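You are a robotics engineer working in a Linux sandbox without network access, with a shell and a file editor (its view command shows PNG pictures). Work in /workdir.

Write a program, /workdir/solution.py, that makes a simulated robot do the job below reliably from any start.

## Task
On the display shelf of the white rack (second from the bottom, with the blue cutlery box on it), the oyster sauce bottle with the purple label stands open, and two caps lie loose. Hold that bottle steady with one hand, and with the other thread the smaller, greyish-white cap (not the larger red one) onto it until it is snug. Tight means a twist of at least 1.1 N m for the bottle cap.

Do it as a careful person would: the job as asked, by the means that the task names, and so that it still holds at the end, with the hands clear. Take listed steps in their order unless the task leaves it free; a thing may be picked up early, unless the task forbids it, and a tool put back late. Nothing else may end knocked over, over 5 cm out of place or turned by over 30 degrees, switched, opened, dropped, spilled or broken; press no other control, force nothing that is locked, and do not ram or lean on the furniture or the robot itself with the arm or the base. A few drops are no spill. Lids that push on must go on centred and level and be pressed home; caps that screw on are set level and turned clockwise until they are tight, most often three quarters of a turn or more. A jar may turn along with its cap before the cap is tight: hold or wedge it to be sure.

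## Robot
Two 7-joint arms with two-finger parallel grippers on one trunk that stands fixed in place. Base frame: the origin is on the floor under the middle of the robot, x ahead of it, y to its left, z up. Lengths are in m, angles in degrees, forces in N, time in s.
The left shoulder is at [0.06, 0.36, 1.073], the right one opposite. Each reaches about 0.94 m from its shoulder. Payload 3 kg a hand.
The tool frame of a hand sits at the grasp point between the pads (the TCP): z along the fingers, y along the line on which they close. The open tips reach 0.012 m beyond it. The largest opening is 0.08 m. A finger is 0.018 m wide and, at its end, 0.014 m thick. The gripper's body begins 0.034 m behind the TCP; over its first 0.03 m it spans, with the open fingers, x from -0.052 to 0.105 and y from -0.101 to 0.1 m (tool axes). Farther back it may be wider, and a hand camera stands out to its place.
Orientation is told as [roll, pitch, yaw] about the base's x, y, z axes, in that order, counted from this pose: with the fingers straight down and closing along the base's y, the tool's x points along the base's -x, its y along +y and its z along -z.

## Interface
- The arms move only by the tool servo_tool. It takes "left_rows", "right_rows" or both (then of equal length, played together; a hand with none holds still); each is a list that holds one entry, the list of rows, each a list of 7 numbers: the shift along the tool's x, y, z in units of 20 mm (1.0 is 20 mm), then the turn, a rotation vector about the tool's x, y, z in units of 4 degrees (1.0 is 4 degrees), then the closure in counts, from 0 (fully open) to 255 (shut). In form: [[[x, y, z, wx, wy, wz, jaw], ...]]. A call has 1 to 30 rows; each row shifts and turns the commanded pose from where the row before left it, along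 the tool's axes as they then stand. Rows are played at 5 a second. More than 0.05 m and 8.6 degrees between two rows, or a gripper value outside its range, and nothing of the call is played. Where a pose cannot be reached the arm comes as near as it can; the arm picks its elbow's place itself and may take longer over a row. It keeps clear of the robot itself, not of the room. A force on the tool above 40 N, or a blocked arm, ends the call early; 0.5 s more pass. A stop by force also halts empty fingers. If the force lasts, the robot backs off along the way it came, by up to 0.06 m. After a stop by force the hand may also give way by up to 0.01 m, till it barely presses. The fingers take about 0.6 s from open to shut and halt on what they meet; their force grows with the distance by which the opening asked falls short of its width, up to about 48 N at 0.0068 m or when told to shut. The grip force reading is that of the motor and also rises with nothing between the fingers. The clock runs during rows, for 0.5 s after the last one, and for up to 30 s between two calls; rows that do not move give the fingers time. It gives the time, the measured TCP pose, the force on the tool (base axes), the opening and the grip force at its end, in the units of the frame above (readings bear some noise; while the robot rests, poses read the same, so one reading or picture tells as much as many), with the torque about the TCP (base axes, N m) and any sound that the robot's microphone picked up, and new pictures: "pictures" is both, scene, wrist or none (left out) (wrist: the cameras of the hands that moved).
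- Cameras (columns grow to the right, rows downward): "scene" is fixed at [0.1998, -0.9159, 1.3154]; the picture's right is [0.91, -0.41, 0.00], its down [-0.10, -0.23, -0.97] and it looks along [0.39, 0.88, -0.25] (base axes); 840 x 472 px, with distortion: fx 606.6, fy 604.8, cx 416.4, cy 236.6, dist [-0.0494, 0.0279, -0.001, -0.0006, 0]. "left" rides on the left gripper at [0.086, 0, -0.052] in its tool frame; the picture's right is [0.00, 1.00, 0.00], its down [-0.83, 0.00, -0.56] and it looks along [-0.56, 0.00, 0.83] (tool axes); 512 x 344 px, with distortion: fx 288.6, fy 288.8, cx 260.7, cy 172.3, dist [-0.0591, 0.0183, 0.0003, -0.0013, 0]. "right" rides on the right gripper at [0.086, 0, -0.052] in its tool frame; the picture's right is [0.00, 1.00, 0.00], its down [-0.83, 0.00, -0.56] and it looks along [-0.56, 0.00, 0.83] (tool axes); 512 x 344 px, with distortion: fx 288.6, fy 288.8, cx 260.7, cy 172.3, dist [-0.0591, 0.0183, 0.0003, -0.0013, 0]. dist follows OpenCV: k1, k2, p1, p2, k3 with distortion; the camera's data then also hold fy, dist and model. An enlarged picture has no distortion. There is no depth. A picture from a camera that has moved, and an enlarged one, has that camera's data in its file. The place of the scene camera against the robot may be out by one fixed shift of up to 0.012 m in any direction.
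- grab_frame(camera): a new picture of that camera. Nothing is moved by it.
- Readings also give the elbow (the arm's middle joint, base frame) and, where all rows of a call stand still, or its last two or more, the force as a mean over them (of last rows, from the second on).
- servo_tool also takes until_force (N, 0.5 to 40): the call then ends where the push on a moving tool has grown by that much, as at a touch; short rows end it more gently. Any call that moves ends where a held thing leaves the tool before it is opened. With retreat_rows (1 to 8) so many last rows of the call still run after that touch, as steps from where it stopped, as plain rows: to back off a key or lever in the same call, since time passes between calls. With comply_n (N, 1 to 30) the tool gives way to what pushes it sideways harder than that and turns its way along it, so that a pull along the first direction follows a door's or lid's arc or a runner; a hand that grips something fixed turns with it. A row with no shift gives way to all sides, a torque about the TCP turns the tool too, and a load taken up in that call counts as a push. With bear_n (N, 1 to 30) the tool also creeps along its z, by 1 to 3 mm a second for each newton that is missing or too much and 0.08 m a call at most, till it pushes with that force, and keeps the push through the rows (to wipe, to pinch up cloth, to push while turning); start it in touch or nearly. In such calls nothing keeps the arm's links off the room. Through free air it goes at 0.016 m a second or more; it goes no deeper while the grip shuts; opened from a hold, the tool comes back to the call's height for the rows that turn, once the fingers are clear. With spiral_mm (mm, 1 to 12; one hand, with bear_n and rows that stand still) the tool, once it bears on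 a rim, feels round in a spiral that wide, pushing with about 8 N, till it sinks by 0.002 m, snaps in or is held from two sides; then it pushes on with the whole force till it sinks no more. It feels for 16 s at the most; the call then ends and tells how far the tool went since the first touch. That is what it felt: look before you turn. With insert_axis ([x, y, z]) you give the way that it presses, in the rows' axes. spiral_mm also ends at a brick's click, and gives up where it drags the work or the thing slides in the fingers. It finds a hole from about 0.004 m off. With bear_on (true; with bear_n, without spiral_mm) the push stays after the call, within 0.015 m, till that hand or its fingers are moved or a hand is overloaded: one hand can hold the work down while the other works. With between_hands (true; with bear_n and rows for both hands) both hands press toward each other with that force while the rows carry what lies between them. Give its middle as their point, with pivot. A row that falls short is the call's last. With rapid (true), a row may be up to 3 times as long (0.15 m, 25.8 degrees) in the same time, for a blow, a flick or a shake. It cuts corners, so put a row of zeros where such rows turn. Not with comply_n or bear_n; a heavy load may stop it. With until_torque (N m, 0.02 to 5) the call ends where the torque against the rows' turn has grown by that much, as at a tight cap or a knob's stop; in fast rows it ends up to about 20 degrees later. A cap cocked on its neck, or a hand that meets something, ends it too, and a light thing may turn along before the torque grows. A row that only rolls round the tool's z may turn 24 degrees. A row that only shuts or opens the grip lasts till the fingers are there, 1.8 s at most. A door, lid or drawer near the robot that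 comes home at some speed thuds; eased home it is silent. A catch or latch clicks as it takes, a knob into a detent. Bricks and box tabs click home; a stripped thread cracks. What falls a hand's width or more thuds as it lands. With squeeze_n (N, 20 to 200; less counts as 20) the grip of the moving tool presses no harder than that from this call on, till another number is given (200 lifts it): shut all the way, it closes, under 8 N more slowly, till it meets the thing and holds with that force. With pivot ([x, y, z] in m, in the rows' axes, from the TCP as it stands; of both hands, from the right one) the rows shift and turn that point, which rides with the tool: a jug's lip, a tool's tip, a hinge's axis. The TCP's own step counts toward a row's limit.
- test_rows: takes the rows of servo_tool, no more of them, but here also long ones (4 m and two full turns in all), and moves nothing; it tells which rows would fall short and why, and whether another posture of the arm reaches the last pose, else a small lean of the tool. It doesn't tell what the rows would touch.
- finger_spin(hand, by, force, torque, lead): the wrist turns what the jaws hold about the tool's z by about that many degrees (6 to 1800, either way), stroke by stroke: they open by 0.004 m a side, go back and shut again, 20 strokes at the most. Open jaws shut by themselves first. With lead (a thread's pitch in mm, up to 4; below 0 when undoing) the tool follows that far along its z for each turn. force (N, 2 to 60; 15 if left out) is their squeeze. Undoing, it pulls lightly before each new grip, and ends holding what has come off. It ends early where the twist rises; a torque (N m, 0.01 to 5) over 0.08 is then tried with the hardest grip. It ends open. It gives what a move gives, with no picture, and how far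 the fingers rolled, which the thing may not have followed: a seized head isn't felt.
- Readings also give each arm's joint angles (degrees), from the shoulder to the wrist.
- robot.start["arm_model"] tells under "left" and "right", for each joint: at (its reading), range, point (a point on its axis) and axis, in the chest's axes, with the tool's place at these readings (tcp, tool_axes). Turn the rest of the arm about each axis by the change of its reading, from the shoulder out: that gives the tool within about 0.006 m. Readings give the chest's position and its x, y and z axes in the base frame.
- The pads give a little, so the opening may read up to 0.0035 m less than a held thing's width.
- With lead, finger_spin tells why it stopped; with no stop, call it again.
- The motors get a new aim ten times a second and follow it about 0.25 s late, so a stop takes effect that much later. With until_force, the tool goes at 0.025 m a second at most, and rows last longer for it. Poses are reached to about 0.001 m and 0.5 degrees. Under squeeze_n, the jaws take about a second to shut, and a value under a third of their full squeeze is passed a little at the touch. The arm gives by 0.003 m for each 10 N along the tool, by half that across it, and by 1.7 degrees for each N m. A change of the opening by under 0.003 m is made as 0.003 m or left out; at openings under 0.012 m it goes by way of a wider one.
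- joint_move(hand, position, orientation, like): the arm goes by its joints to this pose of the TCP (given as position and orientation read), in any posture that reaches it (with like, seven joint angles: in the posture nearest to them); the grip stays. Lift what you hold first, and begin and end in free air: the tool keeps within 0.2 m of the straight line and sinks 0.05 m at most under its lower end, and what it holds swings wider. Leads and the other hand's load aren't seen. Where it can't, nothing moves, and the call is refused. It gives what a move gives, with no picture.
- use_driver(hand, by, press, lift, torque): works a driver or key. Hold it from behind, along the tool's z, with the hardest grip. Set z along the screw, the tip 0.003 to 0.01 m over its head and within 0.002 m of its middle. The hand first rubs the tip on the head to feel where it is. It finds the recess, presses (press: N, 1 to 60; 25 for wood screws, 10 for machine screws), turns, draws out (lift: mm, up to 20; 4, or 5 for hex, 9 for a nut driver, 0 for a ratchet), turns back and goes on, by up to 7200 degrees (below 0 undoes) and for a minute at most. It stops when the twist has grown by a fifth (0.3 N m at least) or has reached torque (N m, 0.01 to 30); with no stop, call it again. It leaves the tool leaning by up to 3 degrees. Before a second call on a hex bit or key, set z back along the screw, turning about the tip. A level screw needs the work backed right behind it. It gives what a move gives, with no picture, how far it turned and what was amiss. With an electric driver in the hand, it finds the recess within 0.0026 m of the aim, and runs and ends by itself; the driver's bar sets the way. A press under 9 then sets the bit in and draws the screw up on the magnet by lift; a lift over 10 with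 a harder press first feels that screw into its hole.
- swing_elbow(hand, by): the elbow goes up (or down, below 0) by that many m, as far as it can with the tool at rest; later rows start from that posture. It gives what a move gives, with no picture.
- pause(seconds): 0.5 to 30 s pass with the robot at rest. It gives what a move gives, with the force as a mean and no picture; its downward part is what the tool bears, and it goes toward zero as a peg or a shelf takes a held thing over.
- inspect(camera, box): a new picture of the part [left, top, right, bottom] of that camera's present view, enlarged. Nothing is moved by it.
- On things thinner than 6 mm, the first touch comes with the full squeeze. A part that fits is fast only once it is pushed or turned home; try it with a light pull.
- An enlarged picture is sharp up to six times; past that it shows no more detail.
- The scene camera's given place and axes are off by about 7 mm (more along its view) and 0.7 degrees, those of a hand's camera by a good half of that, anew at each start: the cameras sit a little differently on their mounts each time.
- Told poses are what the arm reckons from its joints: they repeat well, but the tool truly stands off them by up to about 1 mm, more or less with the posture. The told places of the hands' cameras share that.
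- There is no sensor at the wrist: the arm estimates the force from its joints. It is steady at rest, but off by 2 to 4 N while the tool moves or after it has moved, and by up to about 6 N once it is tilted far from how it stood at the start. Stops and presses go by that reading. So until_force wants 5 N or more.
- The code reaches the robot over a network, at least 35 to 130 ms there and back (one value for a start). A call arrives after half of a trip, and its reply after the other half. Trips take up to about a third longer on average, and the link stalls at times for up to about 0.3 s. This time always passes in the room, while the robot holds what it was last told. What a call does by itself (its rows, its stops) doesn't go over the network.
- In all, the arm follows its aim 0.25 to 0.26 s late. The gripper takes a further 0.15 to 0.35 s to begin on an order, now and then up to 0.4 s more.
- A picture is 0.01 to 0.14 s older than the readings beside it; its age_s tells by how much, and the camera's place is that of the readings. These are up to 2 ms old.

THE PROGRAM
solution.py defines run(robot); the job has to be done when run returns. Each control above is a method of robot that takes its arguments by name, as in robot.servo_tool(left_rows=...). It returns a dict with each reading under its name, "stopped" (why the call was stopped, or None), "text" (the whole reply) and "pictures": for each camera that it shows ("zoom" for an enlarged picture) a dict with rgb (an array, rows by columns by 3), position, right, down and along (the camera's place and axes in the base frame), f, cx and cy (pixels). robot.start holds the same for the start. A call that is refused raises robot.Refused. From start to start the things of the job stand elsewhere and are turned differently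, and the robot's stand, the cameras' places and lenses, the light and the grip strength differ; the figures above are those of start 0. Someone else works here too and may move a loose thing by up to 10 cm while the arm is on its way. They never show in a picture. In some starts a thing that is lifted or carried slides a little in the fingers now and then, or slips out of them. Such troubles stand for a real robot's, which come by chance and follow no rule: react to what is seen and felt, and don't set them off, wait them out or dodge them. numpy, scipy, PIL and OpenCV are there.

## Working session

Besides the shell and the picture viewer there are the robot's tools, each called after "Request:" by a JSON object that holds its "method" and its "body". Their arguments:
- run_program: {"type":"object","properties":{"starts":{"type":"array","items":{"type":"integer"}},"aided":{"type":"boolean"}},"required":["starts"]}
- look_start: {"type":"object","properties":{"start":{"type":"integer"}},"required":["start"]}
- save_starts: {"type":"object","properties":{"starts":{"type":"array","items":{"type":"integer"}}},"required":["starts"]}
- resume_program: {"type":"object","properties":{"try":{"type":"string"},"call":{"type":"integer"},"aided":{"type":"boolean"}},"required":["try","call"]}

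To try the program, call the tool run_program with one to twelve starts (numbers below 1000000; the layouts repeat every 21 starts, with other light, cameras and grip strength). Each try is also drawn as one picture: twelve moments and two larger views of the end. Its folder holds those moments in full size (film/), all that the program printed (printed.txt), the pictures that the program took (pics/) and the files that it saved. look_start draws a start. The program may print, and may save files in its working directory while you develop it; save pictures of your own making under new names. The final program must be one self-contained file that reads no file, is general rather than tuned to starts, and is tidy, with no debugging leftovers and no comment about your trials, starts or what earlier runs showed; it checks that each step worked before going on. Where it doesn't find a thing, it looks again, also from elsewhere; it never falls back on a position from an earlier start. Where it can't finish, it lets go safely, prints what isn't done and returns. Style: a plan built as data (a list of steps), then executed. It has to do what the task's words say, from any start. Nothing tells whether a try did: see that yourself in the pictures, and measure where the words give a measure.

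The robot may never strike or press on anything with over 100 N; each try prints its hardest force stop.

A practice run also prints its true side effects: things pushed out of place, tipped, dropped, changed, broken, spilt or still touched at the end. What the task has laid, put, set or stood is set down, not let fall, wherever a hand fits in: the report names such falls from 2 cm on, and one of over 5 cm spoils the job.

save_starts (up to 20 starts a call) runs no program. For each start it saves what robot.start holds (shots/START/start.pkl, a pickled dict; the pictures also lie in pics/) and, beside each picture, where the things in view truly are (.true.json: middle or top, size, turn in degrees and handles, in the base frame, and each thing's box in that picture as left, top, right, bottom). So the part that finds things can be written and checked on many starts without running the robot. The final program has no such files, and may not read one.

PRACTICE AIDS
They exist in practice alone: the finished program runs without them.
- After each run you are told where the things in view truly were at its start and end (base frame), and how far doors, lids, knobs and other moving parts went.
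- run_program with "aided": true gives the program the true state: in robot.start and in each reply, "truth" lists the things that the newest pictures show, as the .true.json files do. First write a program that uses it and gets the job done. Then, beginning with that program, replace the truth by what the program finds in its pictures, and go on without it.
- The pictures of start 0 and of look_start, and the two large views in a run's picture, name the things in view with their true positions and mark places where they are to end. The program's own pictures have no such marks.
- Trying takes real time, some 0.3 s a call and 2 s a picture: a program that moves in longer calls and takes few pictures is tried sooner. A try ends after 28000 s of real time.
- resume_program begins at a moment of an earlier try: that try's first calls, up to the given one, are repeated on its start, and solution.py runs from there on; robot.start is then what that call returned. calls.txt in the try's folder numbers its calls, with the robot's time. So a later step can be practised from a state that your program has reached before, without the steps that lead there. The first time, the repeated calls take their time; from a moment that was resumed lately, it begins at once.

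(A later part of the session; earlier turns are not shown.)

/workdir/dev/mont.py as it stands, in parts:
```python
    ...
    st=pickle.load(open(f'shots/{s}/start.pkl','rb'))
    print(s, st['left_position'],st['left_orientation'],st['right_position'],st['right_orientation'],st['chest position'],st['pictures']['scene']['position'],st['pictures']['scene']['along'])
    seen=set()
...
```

View /workdir/dev/m.png

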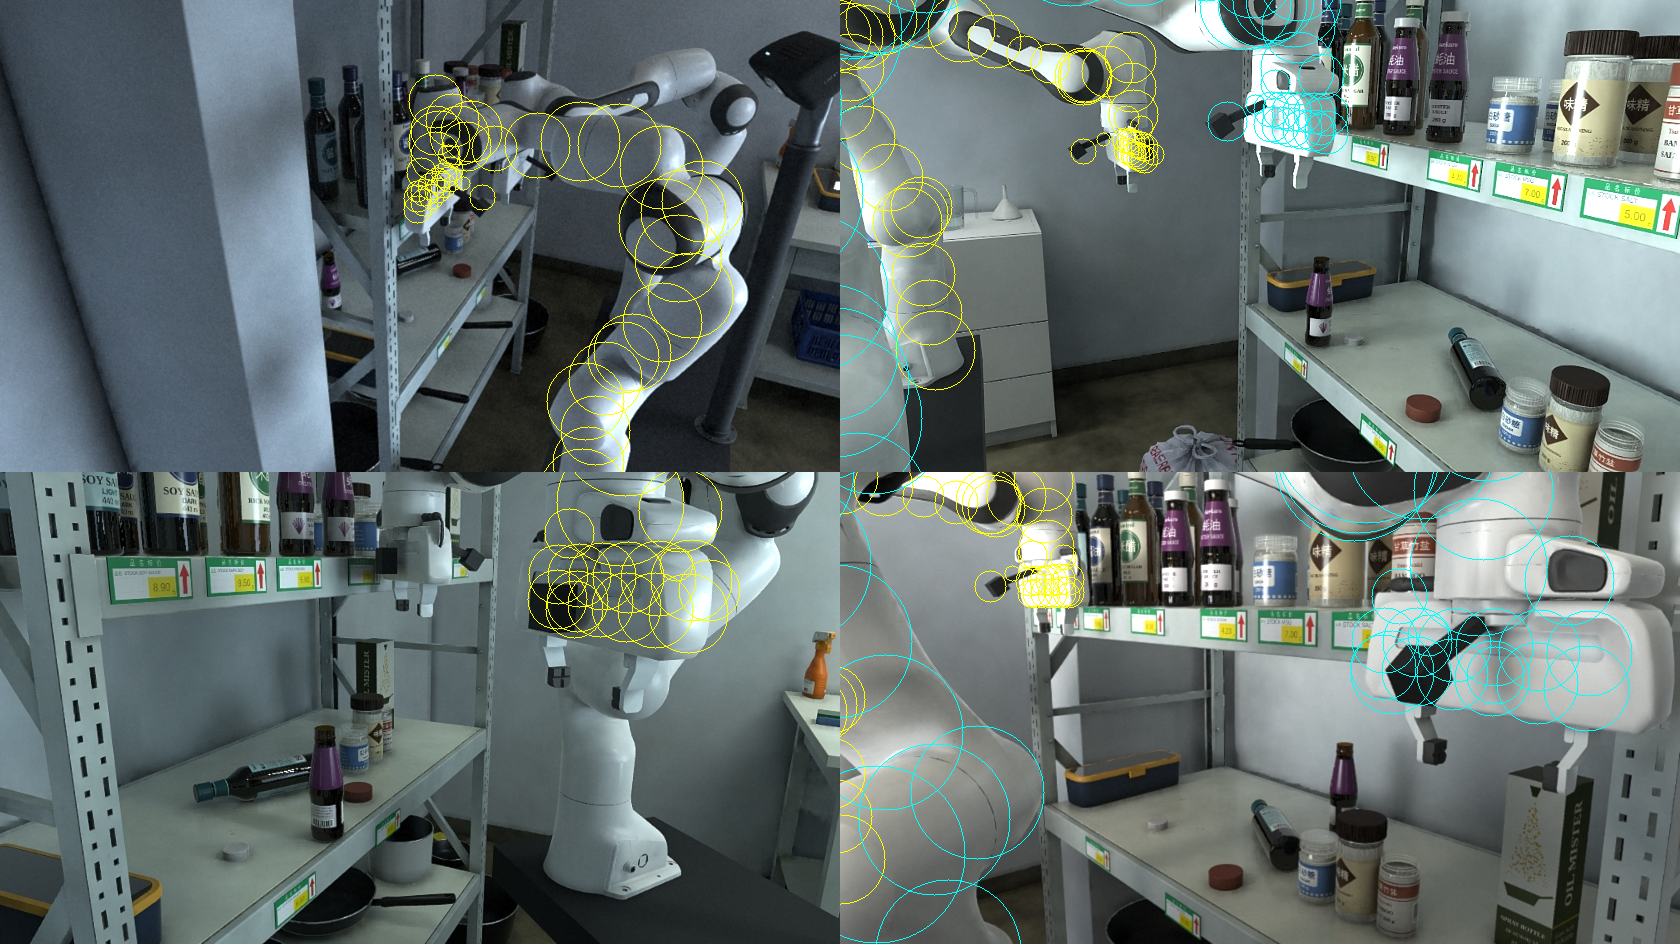

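```bash
mkdir -p /workdir/src; cd /workdir/src; cat > a_geom.py <<'E'
"""Screws the small grey cap onto the open oyster sauce bottle on the display shelf.

The shelf above leaves no room for an upright hand over the bottle. So one hand (the
worker) brings the bottle out by its neck and gives it to the other (the holder), which
holds it steady while the worker fetches the cap and screws it on. Then the worker takes
the bottle back and stands it where it stood.
"""
from types import SimpleNamespace

import cv2
import numpy as np
from scipy import ndimage, optimize
from scipy.spatial.transform import Rotation

# ---------------------------------------------------------------- sizes (m)
SHELF_Z = 0.800          # top of the display shelf
BEAM_FOOT_Z = 0.750      # lower edge of its front beam
CEILING_Z = 1.186        # lower edge of the next shelf
BAY_WIDTH = 1.12         # between the front posts
BAY_DEPTH = 0.49
BOTTLE_HEIGHT = 0.181
NECK_GRIP = 0.170        # heights on the bottle at which the hands take it
BODY_GRIP = 0.060
CAP_RADIUS, CAP_HEIGHT = 0.019, 0.014
PAD_AHEAD = 0.003        # the middle of the pads lies this far beyond the TCP
FULL_GAP = 0.08

X, Y, UP = np.eye(3)
OTHER = {"left": "right", "right": "left"}


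class Trouble(Exception):
    """A step did not work and cannot be made good."""


# ---------------------------------------------------------------- poses
def turn(axis, degrees):
    """Rotation matrices about x, y or z (axis 0, 1 or 2) for an array of angles."""
    angle = np.radians(degrees)
    i, j = (axis + 1) % 3, (axis + 2) % 3
    out = np.zeros(np.shape(angle) + (3, 3))
    out[..., axis, axis] = 1
    out[..., i, i] = out[..., j, j] = np.cos(angle)
    out[..., j, i] = np.sin(angle)
    out[..., i, j] = -out[..., j, i]
    return out


def apply(rot, vec):
    return (rot @ np.asarray(vec, float)[..., None])[..., 0]


def transposed(rot):
    return np.swapaxes(rot, -1, -2)


def unit(vec):
    return vec / np.linalg.norm(vec, axis=-1, keepdims=True)


def wrap(degrees):
    return (degrees + 180) % 360 - 180


def rotvec(rot):
    return Rotation.from_matrix(rot.reshape(-1, 3, 3)).as_rotvec().reshape(rot.shape[:-1])


def from_rotvec(vec):
    return Rotation.from_rotvec(vec.reshape(-1, 3)).as_matrix().reshape(vec.shape + (3,))


def heading_of(yaw):
    return turn(2, yaw)[..., 0]


def bearing(vec):
    return np.degrees(np.arctan2(vec[..., 1], vec[..., 0]))


def aimed(yaw, dip):
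    """Tool axes with the fingers pointing along yaw and dip degrees down, camera on top."""
    return turn(2, yaw) @ turn(1, dip) @ np.array([[0.0, 0, 1], [0, -1, 0], [1, 0, 0]])


FINGERS_DOWN = np.diag([-1.0, 1, -1])


def axes_of(orientation):
    roll, pitch, yaw = orientation
    return turn(2, yaw) @ turn(1, pitch) @ turn(0, roll) @ FINGERS_DOWN


def orientation_of(axes):
    rot = axes @ FINGERS_DOWN
    yaw = bearing(rot[:, 0]) if np.hypot(rot[0, 0], rot[1, 0]) > 1e-6 else 0.0
    rest = turn(2, -yaw) @ rot
    roll, pitch = np.degrees([np.arctan2(-rest[1, 2], rest[1, 1]), np.arctan2(-rest[2, 0], rest[0, 0])])
    return [float(roll), float(pitch), float(yaw)]


def sweep(poses, step=0.02, swing=5.0):
    """Poses (place, axes) in small steps along straight legs; the first pose is left out."""
    out = []
    for (p0, r0), (p1, r1) in zip(poses, poses[1:]):
        spin = rotvec(transposed(r0) @ r1)
        size = max(np.linalg.norm(p1 - p0, axis=-1).max() / step,
                   np.degrees(np.linalg.norm(spin, axis=-1).max()) / swing)
        count = max(1, int(np.ceil(size)))
        out += [(p0 + (p1 - p0) * t, r0 @ from_rotvec(spin * t)) for t in np.arange(1, count + 1) / count]
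    return out


# ---------------------------------------------------------------- the arms
UPPER_ARM = np.array([0.0825, 0, 0.316])
FOREARM = np.array([-0.0825, 0, 0.384])
WRIST_OFFSET, HAND_LENGTH = 0.088, 0.207
STRAIGHT_ELBOW = np.degrees(np.arctan(0.0825 / 0.316) + np.arctan(0.0825 / 0.384))

# Balls that cover the right arm, as link, x, y, z, radius; the left arm is its mirror image.
BALLS = np.array(
    [(1, 0, 0, 0, .07), (1, 0, -.07, 0, .062), (1, 0, 0, .08, .062), (1, 0, 0, .16, .06),
     (2, -.0825, 0, -.09, .06), (2, -.04, -.03, -.04, .06), (2, 0, -.06, 0, .06),
     (3, 0, 0, 0, .058), (3, 0, .06, 0, .06), (3, -.05, .03, .05, .06), (3, -.0825, 0, .1, .06),
     (4, 0, 0, -.22, .06), (4, 0, -.04, -.17, .05), (4, 0, -.08, -.12, .038), (4, 0, -.09, -.07, .042),
     (4, 0, -.08, 0, .054), (4, 0, -.03, 0, .054),
     (5, 0, 0, 0, .056), (5, -.045, 0, -.01, .05), (5, -.088, 0, -.04, .052), (5, -.088, 0, .02, .048),
     (6, 0, 0, -.135, .048), (6, 0, -.062, -.125, .028), (6, 0, .065, -.115, .022),
     (6, .098, 0, -.069, .026), (6, .06, 0, -.09, .014), (6, -.036, 0, -.056, .021)]
    + [(6, 0, y, z, .026) for y in np.linspace(-.079, .079, 6) for z in (-.058, -.08)]
    + [(6, 0, y, -.018, .012) for y in (-.052, .052)])
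BALL_LINK, BALL_RADIUS = BALLS[:, 0].astype(int), BALLS[:, 4]


class Arm:
    """Kinematics of one arm. Postures are arrays of seven joint readings in degrees."""

    def __init__(self, hand, start):
        model = start["arm_model"][hand]
        self.hand = hand
        self.mirror = 1 if hand == "right" else -1
        self.shoulder = np.array(start["chest position"]) + model["point"][0]
        self.low, self.high = np.array(model["range"]).T

    def links(self, q):
        """Origins and axes of the seven links; the last is the tool."""
        q = np.asarray(q, float)
        rots = []
        for k in range(7):
            joint = turn(1, q[..., k]) if k % 2 else turn(2, self.mirror * q[..., k])
            rots.append(rots[-1] @ joint if rots else joint)
        elbow = self.shoulder + rots[2] @ UPPER_ARM
        wrist = elbow + rots[3] @ FOREARM
        tcp = wrist - WRIST_OFFSET * rots[5][..., 0] + HAND_LENGTH * rots[6][..., 2]
        shoulder = np.broadcast_to(self.shoulder, elbow.shape)
        return np.stack([shoulder, shoulder, elbow, elbow, wrist, wrist, tcp], -2), np.stack(rots, -3)

    def tool(self, q):
        origins, rots = self.links(q)
        return origins[..., 6, :], rots[..., 6, :, :]

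    def balls(self, q):
        origins, rots = self.links(q)
        return origins[..., BALL_LINK, :] + apply(rots[..., BALL_LINK, :, :], BALLS[:, 1:4] * [1, self.mirror, 1])

    def postures(self, places, axes, spacing=10.0):
        """All postures for these tool poses, and for each the number of its pose."""
        last = np.arange(self.low[6] + 4, self.high[6], spacing)
        which = np.repeat(np.arange(len(places)), len(last))
        q7 = np.tile(last, len(places))
        r6 = axes[which] @ turn(2, -self.mirror * q7)
        wrist = places[which] - HAND_LENGTH * r6[..., 2] + WRIST_OFFSET * r6[..., 0]
        back = apply(transposed(r6), self.shoulder - wrist)
        a, b = np.linalg.norm(UPPER_ARM), np.linalg.norm(FOREARM)
        found = []
        with np.errstate(invalid="ignore"):
            q4 = STRAIGHT_ELBOW + np.degrees(np.arccos(((back ** 2).sum(-1) - a * a - b * b) / (2 * a * b)))
            seen = -(turn(1, -q4) @ UPPER_ARM + FOREARM)
            spread = np.arccos(seen[:, 2] / np.hypot(back[:, 0], back[:, 2]))
            for wrist_side in (1, -1):
                q6 = wrap(np.degrees(np.arctan2(-back[:, 0], back[:, 2]) + wrist_side * spread) - 90) + 90
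                q5 = wrap(np.where(seen[:, 0] < 0, 180, 0) - bearing(apply(turn(1, q6), back)))
                r3 = r6 @ turn(1, -q6) @ turn(2, -q5) @ turn(1, -q4)
                for side in (1, -1):
                    q1 = bearing(side * r3[:, :, 2])
                    q2 = side * np.degrees(np.arccos(r3[:, 2, 2]))
                    q3 = bearing(side * r3[:, 2, :] * [-1, 1, 1])
                    m = self.mirror
                    found.append(np.stack([m * q1, q2, m * q3, q4, m * q5, q6, q7], -1))
        q, which = np.concatenate(found), np.tile(which, 4)
        good = ((q > self.low) & (q < self.high)).all(-1)
        return q[good], which[good]

    def follow(self, q, poses):
        """The postures that the servo goes through along these poses, and its worst miss."""
        q = np.array(q, float)
        trail, miss = [q], 0.0
        sign = np.where(np.arange(7) % 2, 1, self.mirror)[:, None]
        for place, axes in poses:
            for _ in range(3):
                origins, rots = self.links(q)
                tcp = origins[..., 6, :]
                error = np.concatenate([place - tcp, rotvec(axes @ transposed(rots[..., 6, :, :]))], -1)
                pins = np.stack([rots[..., k, :, 1 if k % 2 else 2] for k in range(7)], -2) * sign
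                pivots = origins[..., [0, 0, 0, 3, 4, 4, 6], :]
                rates = np.concatenate([np.cross(pins, tcp[..., None, :] - pivots), pins], -1)
                push = np.linalg.solve(transposed(rates) @ rates + 1e-5 * np.eye(6), error[..., None])
                q = q + np.clip(np.degrees(rates @ push)[..., 0], -30, 30)
            miss = np.maximum(miss, np.linalg.norm(error, axis=-1))
            trail.append(q)
        return np.stack(trail, -2), miss

    def ease(self, q):
        """How far postures are from joint stops and full stretch: 1 is ample, 0 is at the limit."""
        stops = np.minimum(q - self.low, self.high - q).min(-1)
        return np.minimum(stops / 20, (q[..., 3] - STRAIGHT_ELBOW) / 24)
E
cat > b_plan.py <<'E'


# ---------------------------------------------------------------- the room
BOTTLE_BALLS = np.array([(.027, .03), (.06, .029), (.09, .028), (.12, .024), (.145, .021), (.168, .02)])
AMPLE = 0.04             # clearance that counts as ample
LEAST = 0.2              # lowest score of a way that may be taken


def corner_distance(a, b):
    """Signed distance from the region where both a and b are below zero."""
    return np.hypot(np.maximum(a, 0), np.maximum(b, 0)) + np.minimum(np.maximum(a, b), 0)


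def bottle_balls(foot):
    return np.asarray(foot)[..., None, :] + BOTTLE_BALLS[:, :1] * UP, BOTTLE_BALLS[:, 1]


def joined(*groups):
    return np.concatenate([g[0] for g in groups]), np.concatenate([g[1] for g in groups])


def apart(centres, radii, group):
    """Clearance between balls (any leading axes) and one group of balls."""
    others, sizes = group
    square = (centres ** 2).sum(-1)[..., None] + (others ** 2).sum(-1) - 2 * centres @ others.T
    return ((np.sqrt(np.maximum(square, 0)) - sizes).min(-1) - radii).min(-1)


class Rack:
    """The rack's frame: u runs into the shelf, v to the left from the inside of the left post."""

    CELL = 0.01
    GRID_LOW = np.array([-0.1, -BAY_WIDTH, SHELF_Z])
    GRID_SHAPE = (60, 112, 39)

    def __init__(self, yaw, front, left):
        self.yaw = yaw
        self.axes = turn(2, yaw)
        self.origin = self.axes @ [front, left, 0]
        self.clutter = np.ones(self.GRID_SHAPE)

    def local(self, points):
        return (points - self.origin) @ self.axes

    def world(self, points):
        return np.asarray(points, float) @ self.axes.T + self.origin

    def cells(self):
        return self.GRID_LOW + (np.stack(np.indices(self.GRID_SHAPE), -1) + 0.5) * self.CELL

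    def fill(self, taken):
        self.clutter = (ndimage.distance_transform_edt(~taken) - 0.5) * self.CELL

    def from_clutter(self, points):
        index = (self.local(points) - self.GRID_LOW) / self.CELL - 0.5
        return ndimage.map_coordinates(self.clutter, np.moveaxis(index, -1, 0), order=1, mode="nearest")

    def from_frame(self, points):
        """Distance from the rack, taken as a wall with one open bay, and from the robot's stand."""
        u, v, z = np.moveaxis(self.local(points), -1, 0)
        inside = np.minimum.reduce([z - SHELF_Z, CEILING_Z - z, -v, v + BAY_WIDTH])
        x, y = points[..., 0], points[..., 1]
        return np.minimum.reduce([corner_distance(-u, inside), BAY_DEPTH - u,
                                  corner_distance(x - 0.21, z - 0.74), corner_distance(x + 0.04, np.abs(y) - 0.13)])

    def clearance(self, centres, radii):
        return (np.minimum(self.from_frame(centres), self.from_clutter(centres)) - radii).min(-1)


# ---------------------------------------------------------------- choosing the ways
STAND_OFF = 0.10         # a hand starts its straight run at the bottle from this far
HOVER = 0.05             # height of the cap over the mouth before it is set on
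CAP_GRIP_Z = SHELF_Z + 0.0145


def neck_pose(foot, yaw, dip):
    axes = aimed(yaw, dip)
    return foot + NECK_GRIP * UP - PAD_AHEAD * axes[..., 2], axes


def backed(pose, by):
    """The pose drawn back level, against the way that its fingers point."""
    place, axes = pose
    return place - by * unit(axes[..., 2] * [1, 1, 0]), axes


def raised(pose, by):
    return pose[0] + np.asarray(by)[..., None] * UP, pose[1]


def best_few(scores, count, kinds=None):
    """The numbers of the best usable entries, at most two of each kind."""
    chosen, used = [], {}
    for i in np.argsort(-scores):
        if scores[i] < LEAST or len(chosen) == count:
            break
        kind = i if kinds is None else kinds[i]
        if used.get(kind, 0) < 2:
            used[kind] = used.get(kind, 0) + 1
            chosen.append(i)
    return np.array(chosen, int)


def grid(*values):
    return [g.ravel() for g in np.meshgrid(*values, indexing="ij")]


class Planner:
    """Finds postures and ways that keep clear of the rack, the things on it and the other arm."""

    def __init__(self, arms, rack):
        self.arms, self.rack = arms, rack

    def body(self, hand, q):
        return self.arms[hand].balls(q), BALL_RADIUS

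    def score(self, hand, q, avoid=None):
        """Scores of postures: 1 and more is ample room all round, 0 is touching or at a stop."""
        arm = self.arms[hand]
        centres = arm.balls(q)
        room = self.rack.clearance(centres[..., 4:, :], BALL_RADIUS[4:])
        if avoid is not None:
            room = np.minimum(room, apart(centres, BALL_RADIUS, avoid))
        trunk = arm.shoulder + np.array([0, -0.12, -0.24])[:, None] * UP, np.array([0.11, 0.07, 0.09])
        room = np.minimum(room, apart(centres[..., 15:, :], BALL_RADIUS[15:], trunk))
        return np.minimum(room / AMPLE, arm.ease(q))

    def run(self, hand, q, poses, avoid=None):
        """Follows poses from postures q; gives the postures on the way and the way's score."""
        trail, miss = self.arms[hand].follow(q, sweep(poses))
        scores = np.minimum(self.score(hand, trail, avoid), 1.5)
        haste = np.abs(np.diff(trail, axis=-2)).max((-1, -2))
        worst = np.minimum(scores.min(-1), (24 - haste) / 12)
        return trail, np.where(miss < 0.002, np.minimum(worst, 1) + 0.1 * scores.mean(-1), -1.0)

    def options(self, hand, pose, count, avoid=None, spacing=10.0):
        """The best postures for a row of poses, and the number of the pose of each."""
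        q, which = self.arms[hand].postures(*pose, spacing)
        front = np.abs(q[:, 0]) < 115
        q, which = q[front], which[front]
        if len(q):
            keep = best_few(np.minimum(self.score(hand, q, avoid), 1.2) - 0.0005 * np.abs(q[:, 2]), count, which)
            q, which = q[keep], which[keep]
        return q, which

    def neck_grips(self, hand, foot):
        """Ways to take the standing bottle by its neck."""
        yaw, dip = grid(bearing(foot - self.arms[hand].shoulder) + np.arange(-60, 61, 6), [0, 10, 20, 30])
        q, which = self.options(hand, neck_pose(foot, yaw, dip), 24, spacing=6.0)
        return SimpleNamespace(q=q, yaw=yaw[which], dip=dip[which])

    def carries(self, hand, foot, grips, bench, avoid=None):
        """Ways to bring the bottle's foot upright to the point bench, best first."""
        arm = self.arms[hand]
        n, swing, lift = grid(np.arange(len(grips.q)), [0, 25, 50, 75], [0.015, 0.09])
        yaw, dip = grips.yaw[n], grips.dip[n]
        end_yaw = bearing(bench - arm.shoulder) + arm.mirror * swing
        grip = neck_pose(foot, yaw, dip)
        end = neck_pose(bench, end_yaw, dip)
        depth = self.rack.local(foot)[0] + 0.05
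        share = depth / (depth + 0.05 - self.rack.local(bench)[0] - 0.1)
        edge = neck_pose((foot + (bench - foot) * min(share, 0.95) * [1, 1, 0]) + lift[:, None] * UP,
                         yaw + wrap(end_yaw - yaw) * min(share, 0.95), dip)
        poses = [grip, raised(grip, lift), backed(raised(grip, lift), 0.05), edge, end]
        trail, scores = self.run(hand, grips.q[n], poses + [backed(end, STAND_OFF)], avoid)
        feet = np.stack([p + PAD_AHEAD * r[..., 2] - NECK_GRIP * UP for p, r in sweep(poses[1:])], -2)
        centres, radii = bottle_balls(feet)
        room = (self.rack.from_clutter(centres) - radii).min((-1, -2))
        scores = np.minimum(scores, 0.1 + room / 0.025) - 2 * lift
        last = len(sweep(poses))
        return [SimpleNamespace(score=scores[i], poses=[(p[i], r[i]) for p, r in poses], trail=trail[i, :last + 1],
                                away=trail[i, last:], yaw=yaw[i], dip=dip[i], end_yaw=end_yaw[i], lift=lift[i])
                for i in best_few(scores, 8, n)]

    def holds(self, hand, bench):
        """Ways for a level hand to take the bottle's body at the bench, best first."""
        arm = self.arms[hand]
        yaw, roll = grid(bearing(bench - arm.shoulder) + arm.mirror * np.arange(10, 91, 10), [180])
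        axes = aimed(yaw, 0 * yaw) @ turn(2, roll)
        place = bench + BODY_GRIP * UP - PAD_AHEAD * axes[..., 2]
        q, which = self.options(hand, (place, axes), 18)
        if not len(q):
            return []
        pose = place[which], axes[which]
        trail, scores = self.run(hand, q, [pose, backed(pose, STAND_OFF)])
        return [SimpleNamespace(score=scores[i], pose=(pose[0][i], pose[1][i]), q=q[i], away=trail[i], yaw=yaw[which[i]])
                for i in best_few(scores, 6, which)]

    def screwing(self, hand, bench, avoid):
        """The best posture for an upright hand over the mouth, with room to turn all round."""
        yaw = np.arange(0, 360, 30.0)
        place = np.tile(bench + (BOTTLE_HEIGHT + HOVER) * UP, (len(yaw), 1))
        axes = aimed(yaw, 90 + 0 * yaw)
        q, which = self.options(hand, (place, axes), 24, avoid)
        if not len(q):
            return None
        trail, scores = self.run(hand, q, [(place[which], axes[which]), (place[which] - HOVER * UP, axes[which])], avoid)
        spun = np.repeat(trail[:, -1:], 12, 1)
        spun[..., 6] = np.linspace(-180, 90, 12)
        scores = np.minimum(scores, self.score(hand, spun, avoid).min(-1))
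        scores = np.minimum(scores, 1) - 0.002 * np.abs(q[:, 2]) - 0.001 * np.abs(q[:, 6] + 45)
        i = scores.argmax()
        return SimpleNamespace(score=scores[i], q=q[i], pose=(place[which[i]], axes[which[i]])) if scores[i] > LEAST else None

    def cap_ways(self, hand, cap, dips, avoid=None):
        """Ways from outside the rack down to the cap, best first."""
        arm = self.arms[hand]
        toward = bearing(cap - arm.shoulder)
        yaw, dip = grid(toward + (np.arange(0, 360, 20) if min(dips) == 90 else np.arange(-40, 41, 10)), dips)
        axes = aimed(yaw, dip)
        place = cap * [1, 1, 0] + CAP_GRIP_Z * UP - PAD_AHEAD * axes[..., 2] * [1, 1, 0]
        q, which = self.options(hand, (place, axes), 40, avoid)
        if not len(q):
            return []
        n, out_yaw = grid(np.arange(len(q)), np.array([0, 0.5, 1]) * wrap(toward - self.rack.yaw) + self.rack.yaw)
        grip = place[which[n]], axes[which[n]]
        over = raised(grip, 0.035)
        way = heading_of(out_yaw)
        outside = over[0] - way * ((self.rack.local(cap)[0] + 0.13) / (way @ self.rack.axes[:, 0]))[:, None], over[1]
        poses = [grip, over, outside, raised(outside, 0.08)]
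        trail, scores = self.run(hand, q[n], poses, avoid)
        scores = scores - 0.004 * (90 - dip[which[n]])
        return [SimpleNamespace(score=scores[i], poses=[(p[i], r[i]) for p, r in poses], trail=trail[i], dip=dip[which[n[i]]])
                for i in best_few(scores, 4, n)]

    def any_cap_ways(self, hand, cap, avoid=None):
        upright = self.cap_ways(hand, cap, [90], avoid)
        return upright if upright and upright[0].score > 0.45 else self.cap_ways(hand, cap, [80, 70, 62], avoid) or upright

    def benches(self, holder):
        """Places in the air before the rack where the bottle's foot might be held."""
        x, y, z = grid(np.arange(0.30, 0.61, 0.05), np.arange(-0.3, 0.31, 0.1), [0.84, 0.92])
        points = np.stack([x, y, z], -1)
        u = self.rack.local(points)[:, 0]
        reach = [np.linalg.norm((points - self.arms[h].shoulder)[:, :2], axis=-1) for h in (holder, OTHER[holder])]
        cost = np.abs(u + 0.2) + np.abs(reach[0] - 0.55) + np.abs(reach[1] - 0.6) + 0.3 * (z - SHELF_Z)
        return [points[i] for i in np.argsort(cost) if u[i] < -0.125]

    def teamwork(self, foot, cap):
        """Chooses the worker, the bench and the ways there."""
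        best = None
        workers = []
        for hand in self.arms:
            grips, caps = self.neck_grips(hand, foot), self.any_cap_ways(hand, cap)
            if len(grips.q) and caps:
                ease = min(self.score(hand, grips.q).max(), caps[0].score, 1.0)
                workers.append((ease + 0.2 * (caps[0].dip == 90), hand, grips, ease))
        for _, hand, grips, ease in sorted(workers, key=lambda w: -w[0]):
            for bench in self.benches(OTHER[hand])[:14]:
                if best and best.score > min(0.75, 0.85 * ease):
                    break
                team = self.team_at(hand, foot, grips, cap, bench, best.score if best else LEAST)
                best = team or best
        return best

    def team_at(self, worker, foot, grips, cap, bench, to_beat):
        holder = OTHER[worker]
        holds = [h for h in self.holds(holder, bench) if h.score > to_beat]
        carries = [c for c in self.carries(worker, foot, grips, bench) if c.score > to_beat] if holds else []
        pairs = []
        for hold in holds:
            waiting, holding = self.body(holder, hold.away[-1]), self.body(holder, hold.q)
            for carry in carries:
                room = min(apart(*self.body(worker, carry.trail), waiting).min(),
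                           apart(*self.body(worker, carry.away), holding).min())
                pairs.append((min(hold.score, carry.score, room / AMPLE), hold, carry))
        tried, best = [], None
        for score, hold, carry in sorted(pairs, key=lambda p: -p[0]):
            if score <= to_beat or len(tried) == 2 or any(hold is h for h in tried):
                continue
            tried.append(hold)
            holding = self.body(holder, hold.q)
            screw = self.screwing(worker, bench, holding)
            caps = self.any_cap_ways(worker, cap, joined(holding, bottle_balls(bench))) if screw else []
            if caps and min(screw.score + 0.1, caps[0].score) > to_beat:
                to_beat = min(score, screw.score + 0.1, caps[0].score)
                best = SimpleNamespace(score=to_beat, worker=worker, holder=holder, bench=bench,
                                       hold=hold, carry=carry, screw=screw, cap=caps[0])
        return best

    def route(self, hand, start, goal, avoid):
        """Postures from start to goal with straight, clear legs in joint space between them."""
        arm = self.arms[hand]
        need = 0.9 * min(0.9, self.score(hand, np.array([start, goal]), avoid).min())

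        def clear(a, b):
            share = np.linspace(0, 1, int(np.abs(b - a).max() / 4) + 2)[:, None]
            return self.score(hand, a + (b - a) * share, avoid).min() >= min(need, need / 0.81)

        if clear(start, goal):
            return [start, goal]
        rng = np.random.default_rng(0)
        trees = [[(start, None)], [(goal, None)]]
        for attempt in range(3000):
            mine, theirs = trees[attempt % 2], trees[1 - attempt % 2]
            aim = start + (goal - start) * rng.random(7) + rng.normal(0, 15 + attempt / 30, 7)
            aim = np.clip(aim, arm.low + 15, arm.high - 15)
            near = min(mine, key=lambda node: np.abs(node[0] - aim).sum())
            new = near[0] + (aim - near[0]) * min(1, 40 / np.abs(aim - near[0]).max())
            if not clear(near[0], new):
                continue
            mine.append((new, near))
            meet = min(theirs, key=lambda node: np.abs(node[0] - new).sum())
            if clear(new, meet[0]):
                halves = []
                for node in ((mine[-1], meet) if attempt % 2 == 0 else (meet, mine[-1])):
                    halves.append([])
                    while node:
                        halves[-1].append(node[0])
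                        node = node[1]
                path, short = halves[0][::-1] + halves[1], [start]
                while len(path) > 1:
                    path = path[next(k for k in range(len(path) - 1, 0, -1) if k == 1 or clear(path[0], path[k])):]
                    short.append(path[0])
                return short
        return None
E
cd ../dev; cat > known.py <<'E'
import json, pickle, numpy as np
LAY=json.load(open('/workdir/dev/layouts.json'))
LAY['14'].update(capv=0.13,bottle=[0.819,-0.136]); LAY['10'].update(bottle=[0.819,0.035])
def known_rack(S,l):
    rack=S.Rack(l['yaw'],l['front'],l['capv']+0.285)
    c=rack.cells(); u,v,z=c[...,0],c[...,1]+0.285,c[...,2]
    t=(np.abs(u-.189)<.145)&(np.abs(v-.246)<.058)&(z<.878)
    a,b=np.array([.29,-.095]),np.array([.185,-.3]); p=np.stack([u,v],-1); s=np.clip((p-a)@(b-a)/((b-a)@(b-a)),0,1)
    t|=(np.linalg.norm(p-a-s[...,None]*(b-a),axis=-1)<.035)&(z<.868)
    for x,y,r,h in [(.153,-.406,.032,.1),(.161,-.479,.037,.147),(.164,-.545,.03,.11),(.26,-.7,.055,.23),(.073,-.28,.03,.022)]:
        t|=(np.hypot(u-x,v-y)<r)&(z<.8+h)
    rack.fill(t); return rack
def layout(S,s):
    l=LAY[str(s%21)]; rack=known_rack(S,l)
    return rack,np.array(l['bottle']+[.8]),rack.world([.123,-.285,.8])
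E
cat > load.py <<'E'
import glob,types,sys
def load(parts='abcdef'):
    S=types.ModuleType('S'); src=''.join(open(f).read() for f in sorted(glob.glob('/workdir/src/[a-z]_*.py')) if f.split('/')[-1][0] in parts)
    open('/tmp/S_all.py','w').write(src); exec(compile(src,'/tmp/S_all.py','exec'),S.__dict__); return S
E
cat > tplan.py <<'E'
import time,sys,pickle,numpy as np
from load import load; from known import *
S=load('ab')
for s in (map(int,sys.argv[1:]) if len(sys.argv)>1 else range(21)):
    st=pickle.load(open(f'../shots/{s}/start.pkl','rb'))
    arms={h:S.Arm(h,st) for h in S.OTHER}; rack,foot,cap=layout(S,s); P=S.Planner(arms,rack)
    t=time.time(); T=P.teamwork(foot,cap); dt=time.time()-t
    if T is None: print(s,'NONE %.1fs'%dt,[(h,len(P.neck_grips(h,foot).q),len(P.any_cap_ways(h,cap))) for h in arms]); continue
    print(s,'%.1fs %s %.2f'%(dt,T.worker[0],T.score),T.bench.round(2),'carry %.2f yaw %.0f>%.0f dip %d lift %.2f'%(T.carry.score,T.carry.yaw,T.carry.end_yaw,T.carry.dip,T.carry.lift),T.carry.trail[0].round().astype(int),'hold %.2f %.0f'%(T.hold.score,T.hold.yaw),'screw %.2f cap %.2f dip %d'%(T.screw.score,T.cap.score,T.cap.dip))
E
python3 tplan.py
```

```text
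0 0.5s l 0.44 [0.55 0.   0.84] carry 1.12 yaw -52>-86 dip 0 lift 0.01 [ 12  41   5  94 132  53  29] hold 1.15 76 screw 0.97 cap 0.44 dip 62
1 1.2s r 0.63 [0.4  0.1  0.84] carry 0.97 yaw 58>104 dip 10 lift 0.01 [ 56  56 -46  84 142  58  59] hold 0.93 -87 screw 0.94 cap 0.63 dip 90
2 1.1s r 0.44 [0.55 0.   0.84] carry 0.84 yaw 39>86 dip 10 lift 0.01 [ 41 -21 -88 154  79  61  29] hold 1.15 -76 screw 0.97 cap 0.44 dip 62
3 0.6s r 0.63 [0.5  0.   0.84] carry 1.12 yaw 51>89 dip 0 lift 0.01 [ 24  60 -13  62 134  49  47] hold 1.15 -99 screw 0.88 cap 0.63 dip 90
4 4.0s l 0.62 [ 0.45 -0.1   0.84] carry 1.12 yaw -87>-100 dip 0 lift 0.01 [ 33  51  -6  79 115  68  47] hold 1.15 104 screw 0.93 cap 0.62 dip 90
5 0.6s r 0.63 [0.45 0.1  0.84] carry 1.12 yaw 57>100 dip 0 lift 0.01 [ 12  52   3  75 122  53  41] hold 1.15 -94 screw 0.93 cap 0.63 dip 90
6 1.0s r 0.52 [0.3  0.2  0.84] carry 1.12 yaw 80>117 dip 0 lift 0.01 [ 62  21 -40 138 126  86  29] hold 0.52 -94 screw 0.96 cap 0.56 dip 80
7 0.7s r 0.63 [0.5  0.   0.84] carry 1.12 yaw 59>89 dip 10 lift 0.01 [ 16  38   1  94 118  49  41] hold 1.15 -99 screw 0.88 cap 0.63 dip 90
8 0.5s l 0.63 [ 0.45 -0.1   0.84] carry 0.76 yaw -26>-100 dip 20 lift 0.01 [ 41  83 -65  47 138  28 101] hold 1.15 104 screw 0.93 cap 0.63 dip 90
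9 3.7s r 0.49 [0.55 0.1  0.84] carry 0.49 yaw -24>118 dip 20 lift 0.01 [ 35  76 -66  74 145   8 101] hold 1.15 -118 screw 0.98 cap 0.62 dip 90
10 NONE 6.9s [('left', 24, 4), ('right', 24, 4)]
11 0.7s r 0.53 [0.5  0.   0.84] carry 1.11 yaw 53>89 dip 0 lift 0.01 [ 26  64   1  53 132  37  41] hold 1.15 -99 screw 0.88 cap 0.53 dip 80
12 0.9s l 0.50 [ 0.35 -0.1   0.84] carry 0.54 yaw -8>-108 dip 30 lift 0.01 [ 69  56 -53  90 132   5  95] hold 1.13 112 screw 0.83 cap 0.50 dip 90
13 0.7s r 0.60 [ 0.6  -0.1   0.84] carry 1.10 yaw 31>51 dip 0 lift 0.01 [ 12  21 -40 137 126  86  29] hold 1.15 -80 screw 0.98 cap 0.60 dip 90
14 NONE 6.5s [('left', 24, 3), ('right', 24, 4)]
15 NONE 5.9s [('left', 24, 4), ('right', 24, 4)]
16 3.7s l 0.54 [ 0.35 -0.2   0.92] carry 0.54 yaw -32>-88 dip 30 lift 0.01 [ 62  56 -46  81 122  20  89] hold 1.15 119 screw 0.96 cap 0.63 dip 90
17 0.7s r 0.63 [0.4  0.1  0.84] carry 1.12 yaw 70>104 dip 10 lift 0.01 [ 15  12   0 136 115  64  29] hold 0.92 -87 screw 0.94 cap 0.63 dip 90
18 NONE 6.2s [('left', 24, 4), ('right', 24, 4)]
19 NONE 3.0s [('left', 0, 4), ('right', 24, 4)]
20 0.9s r 0.55 [0.5  0.   0.84] carry 1.12 yaw 80>114 dip 10 lift 0.01 [14 39  0 94 99 65 47] hold 1.15 -99 screw 0.88 cap 0.55 dip 80
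```

```bash
cd /workdir/dev; cat > tdeep.py <<'E'
import time,sys,pickle,numpy as np
from load import load; from known import *
from types import SimpleNamespace as NS
S=load('ab')
for s in map(int,sys.argv[1:]):
    st=pickle.load(open(f'../shots/{s}/start.pkl','rb'))
    arms={h:S.Arm(h,st) for h in S.OTHER}; rack,foot,cap=layout(S,s); P=S.Planner(arms,rack)
    for h in arms:
        yaw,dip=S.grid(S.bearing(foot-arms[h].shoulder)+np.arange(-60,61,6),[0,10,20,30])
        q,w=arms[h].postures(*S.neck_pose(foot,yaw,dip),6.)
        k=np.abs(q[:,0])<115; q,w=q[k],w[k]
        if not len(q): continue
        sc=P.score(h,q); k=np.argsort(-sc)[:300]; k=k[sc[k]>.2]
        if not len(k): continue
        g=NS(q=q[k],yaw=yaw[w[k]],dip=dip[w[k]])
        print(s,h,len(k),'static best %.2f'%sc.max())
        for b in P.benches(S.OTHER[h])[:3]:
            t=time.time(); c=P.carries(h,foot,g,b)
            print('   ',b.round(2),'%.1fs'%(time.time()-t),[('%.2f'%x.score,int(x.yaw),int(x.end_yaw),int(x.dip),float(x.lift),x.trail[0].round().astype(int).tolist()) for x in c[:1]])
E
python3 tdeep.py 10 14 15 18 19
```

```text
10 left 300 static best 1.25
    [0.35 0.1  0.84] 3.2s []
    [ 0.35 -0.1   0.84] 3.2s [('0.66', -29, -107, 20, 0.015, [-112, -64, 120, 85, 149, 30, 77])]
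    [ 0.3  -0.2   0.84] 3.2s [('0.48', -17, -116, 30, 0.015, [64, 62, -51, 78, 117, 10, 107])]
10 right 300 static best 1.32
    [0.35 0.1  0.84] 2.8s [('0.67', 27, 107, 20, 0.015, [-114, -68, 124, 71, 147, 17, 83])]
    [ 0.35 -0.1   0.84] 2.6s [('0.61', 27, 116, 20, 0.015, [63, 65, -51, 69, 147, 15, 77])]
    [0.3  0.2  0.84] 2.6s [('0.62', 27, 116, 20, 0.015, [63, 65, -51, 69, 147, 15, 77])]
14 left 300 static best 1.17
    [ 0.3  -0.2   0.84] 3.0s []
    [ 0.3  -0.1   0.84] 2.8s []
    [0.3  0.1  0.84] 2.6s []
14 right 300 static best 1.18
    [0.3  0.2  0.84] 3.6s []
    [ 0.3  -0.1   0.84] 3.0s []
    [0.3  0.1  0.84] 3.1s []
15 left 300 static best 1.20
    [ 0.3  -0.2   0.84] 3.2s []
    [0.3  0.1  0.84] 2.9s []
    [ 0.3  -0.1   0.84] 3.0s []
15 right 300 static best 1.24
    [0.3  0.2  0.84] 3.0s []
    [0.3  0.1  0.84] 2.9s [('0.35', 39, 87, 20, 0.015, [-37, 86, 76, 86, -136, 11, -127])]
    [ 0.3  -0.1   0.84] 3.3s [('0.21', 45, 122, 10, 0.015, [-34, 86, 77, 103, -5, -22, 101])]
18 left 300 static best 1.04
    [0.35 0.1  0.84] 2.6s []
    [ 0.35 -0.1   0.84] 2.6s []
    [ 0.3  -0.2   0.84] 2.7s []
18 right 300 static best 1.23
    [0.35 0.1  0.84] 3.0s []
    [ 0.35 -0.1   0.84] 2.7s []
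    [0.3  0.2  0.84] 3.4s []
19 right 300 static best 1.20
    [0.4  0.1  0.84] 3.0s []
    [0.4  0.   0.84] 3.0s []
    [ 0.35 -0.1   0.84] 2.8s []
```

```bash
cd /workdir/src; python3 - <<'E'
s=open('b_plan.py').read()
a=s.index("    def neck_grips(self"); b=s.index("    def holds(self")
new='''    def extend(self, hand, ways, feet, yaws, count, avoid=None):
        """Adds one leg to each way of carrying the bottle and keeps the best."""
        dips, rolls = np.array([(w.dip, w.roll) for w in ways]).T
        starts = np.array([w.poses[-1][0] for w in ways]), np.array([w.poses[-1][1] for w in ways])
        ends = neck_pose(feet, yaws, dips, rolls)
        trail, scores = self.run(hand, [w.trail[-1] for w in ways], [starts, ends], avoid)
        passed = np.array([w.foot for w in ways])[:, None]
        passed = passed + (feet[:, None] - passed) * np.linspace(0, 1, 16)[1:, None]
        room = self.rack.from_clutter(bottle_points(passed)).min((-1, -2))
        near = np.linalg.norm((passed - ways[0].home)[..., :2], axis=-1)
        room = self.rack.from_clutter(bottle_points(passed)).min(-1) + np.maximum(0, 0.04 - near)
        scores = np.minimum(scores, room.min(-1) / 0.025)
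        scores = np.minimum([w.score for w in ways], scores - 2.5 * np.maximum(feet[:, 2] - SHELF_Z - LIFT, 0)
                            * (self.rack.local(feet)[:, 0] > -0.1))
        rank = scores + 0.1 * np.minimum(self.score(hand, trail[:, -1], avoid), 1.5)
        keep = best_few(np.where(scores > LEAST, rank, 0), count, [w.kind for w in ways])
        return [SimpleNamespace(**{**vars(ways[i]), "score": scores[i], "foot": feet[i], "yaw": yaws[i],
                                   "poses": ways[i].poses + [(ends[0][i], ends[1][i])],
                                   "trail": np.concatenate([ways[i].trail, trail[i, 1:]])}) for i in keep]

    def exits(self, hand, foot):
        """Ways to take the standing bottle by its neck and bring it upright over the shelf's edge."""
        arm, rack, rng = self.arms[hand], self.rack, np.random.default_rng(0)
        yaw, dip, roll = grid(bearing(foot - arm.shoulder) + np.arange(-36, 61, 6) * arm.mirror, [0, 10, 20, 30, 40], ROLLS)
        pose = neck_pose(foot, yaw, dip, roll)
        q, which = self.options(hand, pose, 260, spacing=6.0)
        ways = [SimpleNamespace(score=1.2, home=foot, foot=foot, yaw=yaw[n], dip=dip[n], roll=roll[n], kind=i,
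                                poses=[(pose[0][n], pose[1][n])], trail=q[i][None]) for i, n in enumerate(which)]
        if not ways:
            return []
        ways = ways * 2
        lifts = np.repeat([LIFT, HIGH_LIFT], len(ways) // 2)
        yaws = np.array([w.yaw for w in ways])
        ways = self.extend(hand, ways, foot + lifts[:, None] * UP, yaws, len(ways))
        if ways:
            yaws = np.array([w.yaw for w in ways])
            ways = self.extend(hand, ways, np.array([w.foot for w in ways]) - 0.045 * heading_of(yaws), yaws, 200)
        depth = rack.local(foot)[0]
        for u in ([depth * 0.6, depth * 0.25] if depth > 0.25 else [depth * 0.35] if depth > 0.12 else []) + [-0.06]:
            ways = [w for w in ways for _ in range(600 // len(ways))]
            if not ways:
                break
            now = rack.local(np.array([w.foot for w in ways]))
            length = np.maximum(now[:, 0] - u, 0.03)
            side = rack.local(arm.shoulder * [1, 0, 1] + 0.45 * X)[1] - now[:, 1]
            shift = length * (np.clip(side / (now[:, 0] + 0.2), -0.6, 0.6) + rng.normal(0, 0.4, len(ways)))
            feet = rack.world(now + np.stack([-length, shift, 0 * shift], -1))
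            yaws = np.array([w.yaw for w in ways]) + arm.mirror * length * rng.uniform(-30, 330, len(ways))
            ways = self.extend(hand, ways, feet, yaws, 60)
        return ways

    def carries(self, hand, exits, bench):
        """These ways, carried on till the bottle's foot is at the point bench; best first."""
        arm = self.arms[hand]
        n, swing = grid(np.arange(len(exits)), [10, 30, 50, 70])
        yaws = bearing(bench - arm.shoulder) + arm.mirror * swing
        ways = self.extend(hand, [exits[i] for i in n], np.tile(bench, (len(n), 1)), yaws, 24)
        if not ways:
            return []
        end = np.array([w.poses[-1][0] for w in ways]), np.array([w.poses[-1][1] for w in ways])
        trail, scores = self.run(hand, [w.trail[-1] for w in ways], [end, backed(end, STAND_OFF)])
        for way, away, score in zip(ways, trail, scores):
            way.away, way.score = away, min(way.score, score)
        return sorted(ways, key=lambda w: -w.score)[:10]

'''
new=new.replace("        room = self.rack.from_clutter(bottle_points(passed)).min((-1, -2))\n","")
s=s[:a]+new+s[b:]
s=s.replace('''def neck_pose(foot, yaw, dip):
    axes = aimed(yaw, dip)
''','''def neck_pose(foot, yaw, dip, roll):
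    axes = aimed(yaw, dip) @ turn(2, roll)
''')
s=s.replace("HOVER = 0.05 ","ROLLS = [0]\nLIFT, HIGH_LIFT = 0.012, 0.085   # the bottle is carried just over the shelf, or over low things on it\nHOVER = 0.05 ")
s=s.replace('''def joined(''','''def bottle_points(foot):
    """Points round the bottle's foot and shoulder."""
    ring = 0.027 * heading_of(np.arange(0, 360, 45.0))
    return np.asarray(foot)[..., None, :] + np.concatenate([ring, ring + 0.08 * UP])


def joined(''')
s=s.replace('''            grips, caps = self.neck_grips(hand, foot), self.any_cap_ways(hand, cap)
            if len(grips.q) and caps:
                ease = min(self.score(hand, grips.q).max(), caps[0].score, 1.0)
                workers.append((ease + 0.2 * (caps[0].dip == 90), hand, grips, ease))
        for _, hand, grips, ease in''','''            caps = self.any_cap_ways(hand, cap)
            exits = self.exits(hand, foot) if caps else []
            if exits:
                ease = min(max(w.score for w in exits), caps[0].score, 1.0)
                workers.append((ease + 0.2 * (caps[0].dip == 90), hand, exits, ease))
        for _, hand, exits, ease in''')
s=s.replace("self.team_at(hand, foot, grips, cap,","self.team_at(hand, exits, cap,").replace("def team_at(self, worker, foot, grips, cap,","def team_at(self, worker, exits, cap,").replace("self.carries(worker, foot, grips, bench)","self.carries(worker, exits, bench)")
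s=s.replace('''        room = self.rack.clearance(centres[..., 4:, :], BALL_RADIUS[4:])
''','''        room = self.rack.clearance(centres[..., 4:, :], BALL_RADIUS[4:] - BALL_SLACK[4:])
''')
open('b_plan.py','w').write(s)
s=open('a_geom.py').read()
s=s.replace("BALL_LINK, BALL_RADIUS = BALLS[:, 0].astype(int), BALLS[:, 4]\n","BALL_LINK, BALL_RADIUS = BALLS[:, 0].astype(int), BALLS[:, 4]\nBALL_SLACK = np.where(BALL_LINK == 6, 0.008, 0.0)   # the hand's way is known better than the arm's\n")
open('a_geom.py','w').write(s)
E
cd ../dev; cat > tdeep.py <<'E'
import time,sys,pickle,numpy as np
from load import load; from known import *
S=load('ab')
for s in map(int,sys.argv[1:]):
    st=pickle.load(open(f'../shots/{s}/start.pkl','rb'))
    arms={h:S.Arm(h,st) for h in S.OTHER}; rack,foot,cap=layout(S,s); P=S.Planner(arms,rack)
    for h in arms:
      for rolls in ([0],[180]):
        S.ROLLS=rolls
        t=time.time(); ex=P.exits(h,foot); dt=time.time()-t
        if not ex: continue
        c=sorted([x for b in P.benches(S.OTHER[h])[:4] for x in P.carries(h,ex,b)],key=lambda x:-x.score)
        print(s,h,rolls,'%.1fs exit %.2f'%(dt,max(e.score for e in ex)),[('%.2f'%x.score,int(S.bearing(x.poses[0][1][:,2])),int(x.yaw),int(x.dip),round(float(x.poses[1][0][2]),2),x.trail[0].round().astype(int).tolist()) for x in c[:1]])
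E
python3 tdeep.py 8 9 10 14 15 18 19
```

```text
8 left [0] 0.5s exit 0.89 [('0.89', -26, -123, 20, 0.98, [41, 83, -65, 47, 138, 28, 101])]
8 left [180] 0.7s exit 0.82 [('0.82', -32, -123, 20, 0.98, [39, 80, -62, 49, 138, 35, -85])]
9 right [0] 0.6s exit 1.11 [('0.65', -6, 86, 20, 0.98, [36, 69, -66, 85, 150, 32, 83])]
9 right [180] 0.5s exit 0.98 [('0.57', -12, 86, 30, 0.98, [35, 69, -65, 82, 126, 25, -73])]
10 left [0] 0.6s exit 0.83 [('0.57', -23, -107, 30, 0.98, [-113, -63, 124, 81, 124, 20, 101])]
10 left [180] 0.5s exit 0.83 [('0.09', -29, -136, 20, 0.98, [68, 64, -60, 85, 149, 30, -103])]
10 right [0] 0.6s exit 0.73 [('0.69', 27, 111, 20, 0.98, [66, 68, -56, 71, 147, 17, 83])]
10 right [180] 0.5s exit 0.74 [('0.73', 33, 87, 20, 0.98, [64, 64, -53, 74, 145, 24, -103])]
15 left [0] 0.6s exit 0.55 [('0.46', -30, -96, 30, 0.98, [-110, -66, 124, 75, 119, 19, 107])]
15 left [180] 0.6s exit 0.57 []
15 right [0] 0.5s exit 0.58 [('0.58', 39, 86, 20, 0.98, [-37, 86, 76, 86, -136, 11, -127])]
15 right [180] 0.6s exit 0.56 [('0.51', 27, 72, 20, 0.98, [-39, 87, 81, 93, -152, 27, 71])]
19 right [0] 0.5s exit 0.23 [('0.22', -9, 83, 30, 0.98, [47, 79, -60, 58, 43, 13, -157])]
19 right [180] 0.6s exit 0.24 []
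```

```bash
cd /workdir; cat src/a_geom.py src/b_plan.py > solution.py; cat >> solution.py <<'E'
import pickle
def run(robot):
    st=robot.start; log=[]; h='right'; arm=Arm(h,st)
    def pose(): return np.array(st[h+'_position']),axes_of(st[h+'_orientation'])
    def Q(): return np.array(st[h+'_joint angles'])
    def jm(goal):
        nonlocal st
        q0=Q(); n=int(np.abs(goal-q0).max()/45)+1
        for k in range(1,n+1):
            q=q0+(goal-q0)*k/n; p,r=arm.tool(q)
            try: st=robot.joint_move(hand=h,position=p.tolist(),orientation=orientation_of(r),like=q.tolist())
            except robot.Refused as e: print('refused',e); return False
            print(' jm dev',(Q()-q).round(1),'t',st['clock'],st['stopped'])
        return True
    def go(p,r,tag,chunk=2):
        nonlocal st
        cur=pose(); rows=[]
        for nxt in sweep([cur,(p,r)]):
            rows.append([*(cur[1].T@(nxt[0]-cur[0])/.02),*(np.degrees(rotvec(cur[1].T@nxt[1]))/4),0]); cur=nxt
        for i in range(0,len(rows),chunk):
            q0=Q(); st=robot.servo_tool(right_rows=[[[float(v) for v in x] for x in rows[i:i+chunk]]])
            log.append((tag,h,q0,Q(),rows[i:i+chunk]))
            if st['stopped']: print(st['stopped'])
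        pickle.dump(log,open('log.pkl','wb'))
    def still(tag):
        nonlocal st
        for k in range(2):
            q0=Q(); st=robot.servo_tool(right_rows=[[[0,0,0,0,0,0,0]]*3]); log.append((tag+'still',h,q0,Q(),None))
    jm(np.array([-60,-10,5,110,0,60,17.]))
    for tag,q in [('a',[-75,50,-20,85,155,45,50]),('b',[-20,83,-65,47,138,28,101]),('c',[-20,70,-60,70,100,20,110]),('d',[-100,86,77,103,-5,-22,90])]:
        if not jm(np.array(q,float)): continue
        still(tag)
        p,r=pose(); d=unit((p-arm.shoulder)*[1,1,0])
        go(p-0.2*d,turn(2,15)@r,tag+'out'); go(p,r,tag+'in')
E
```

```text
(no output)
```

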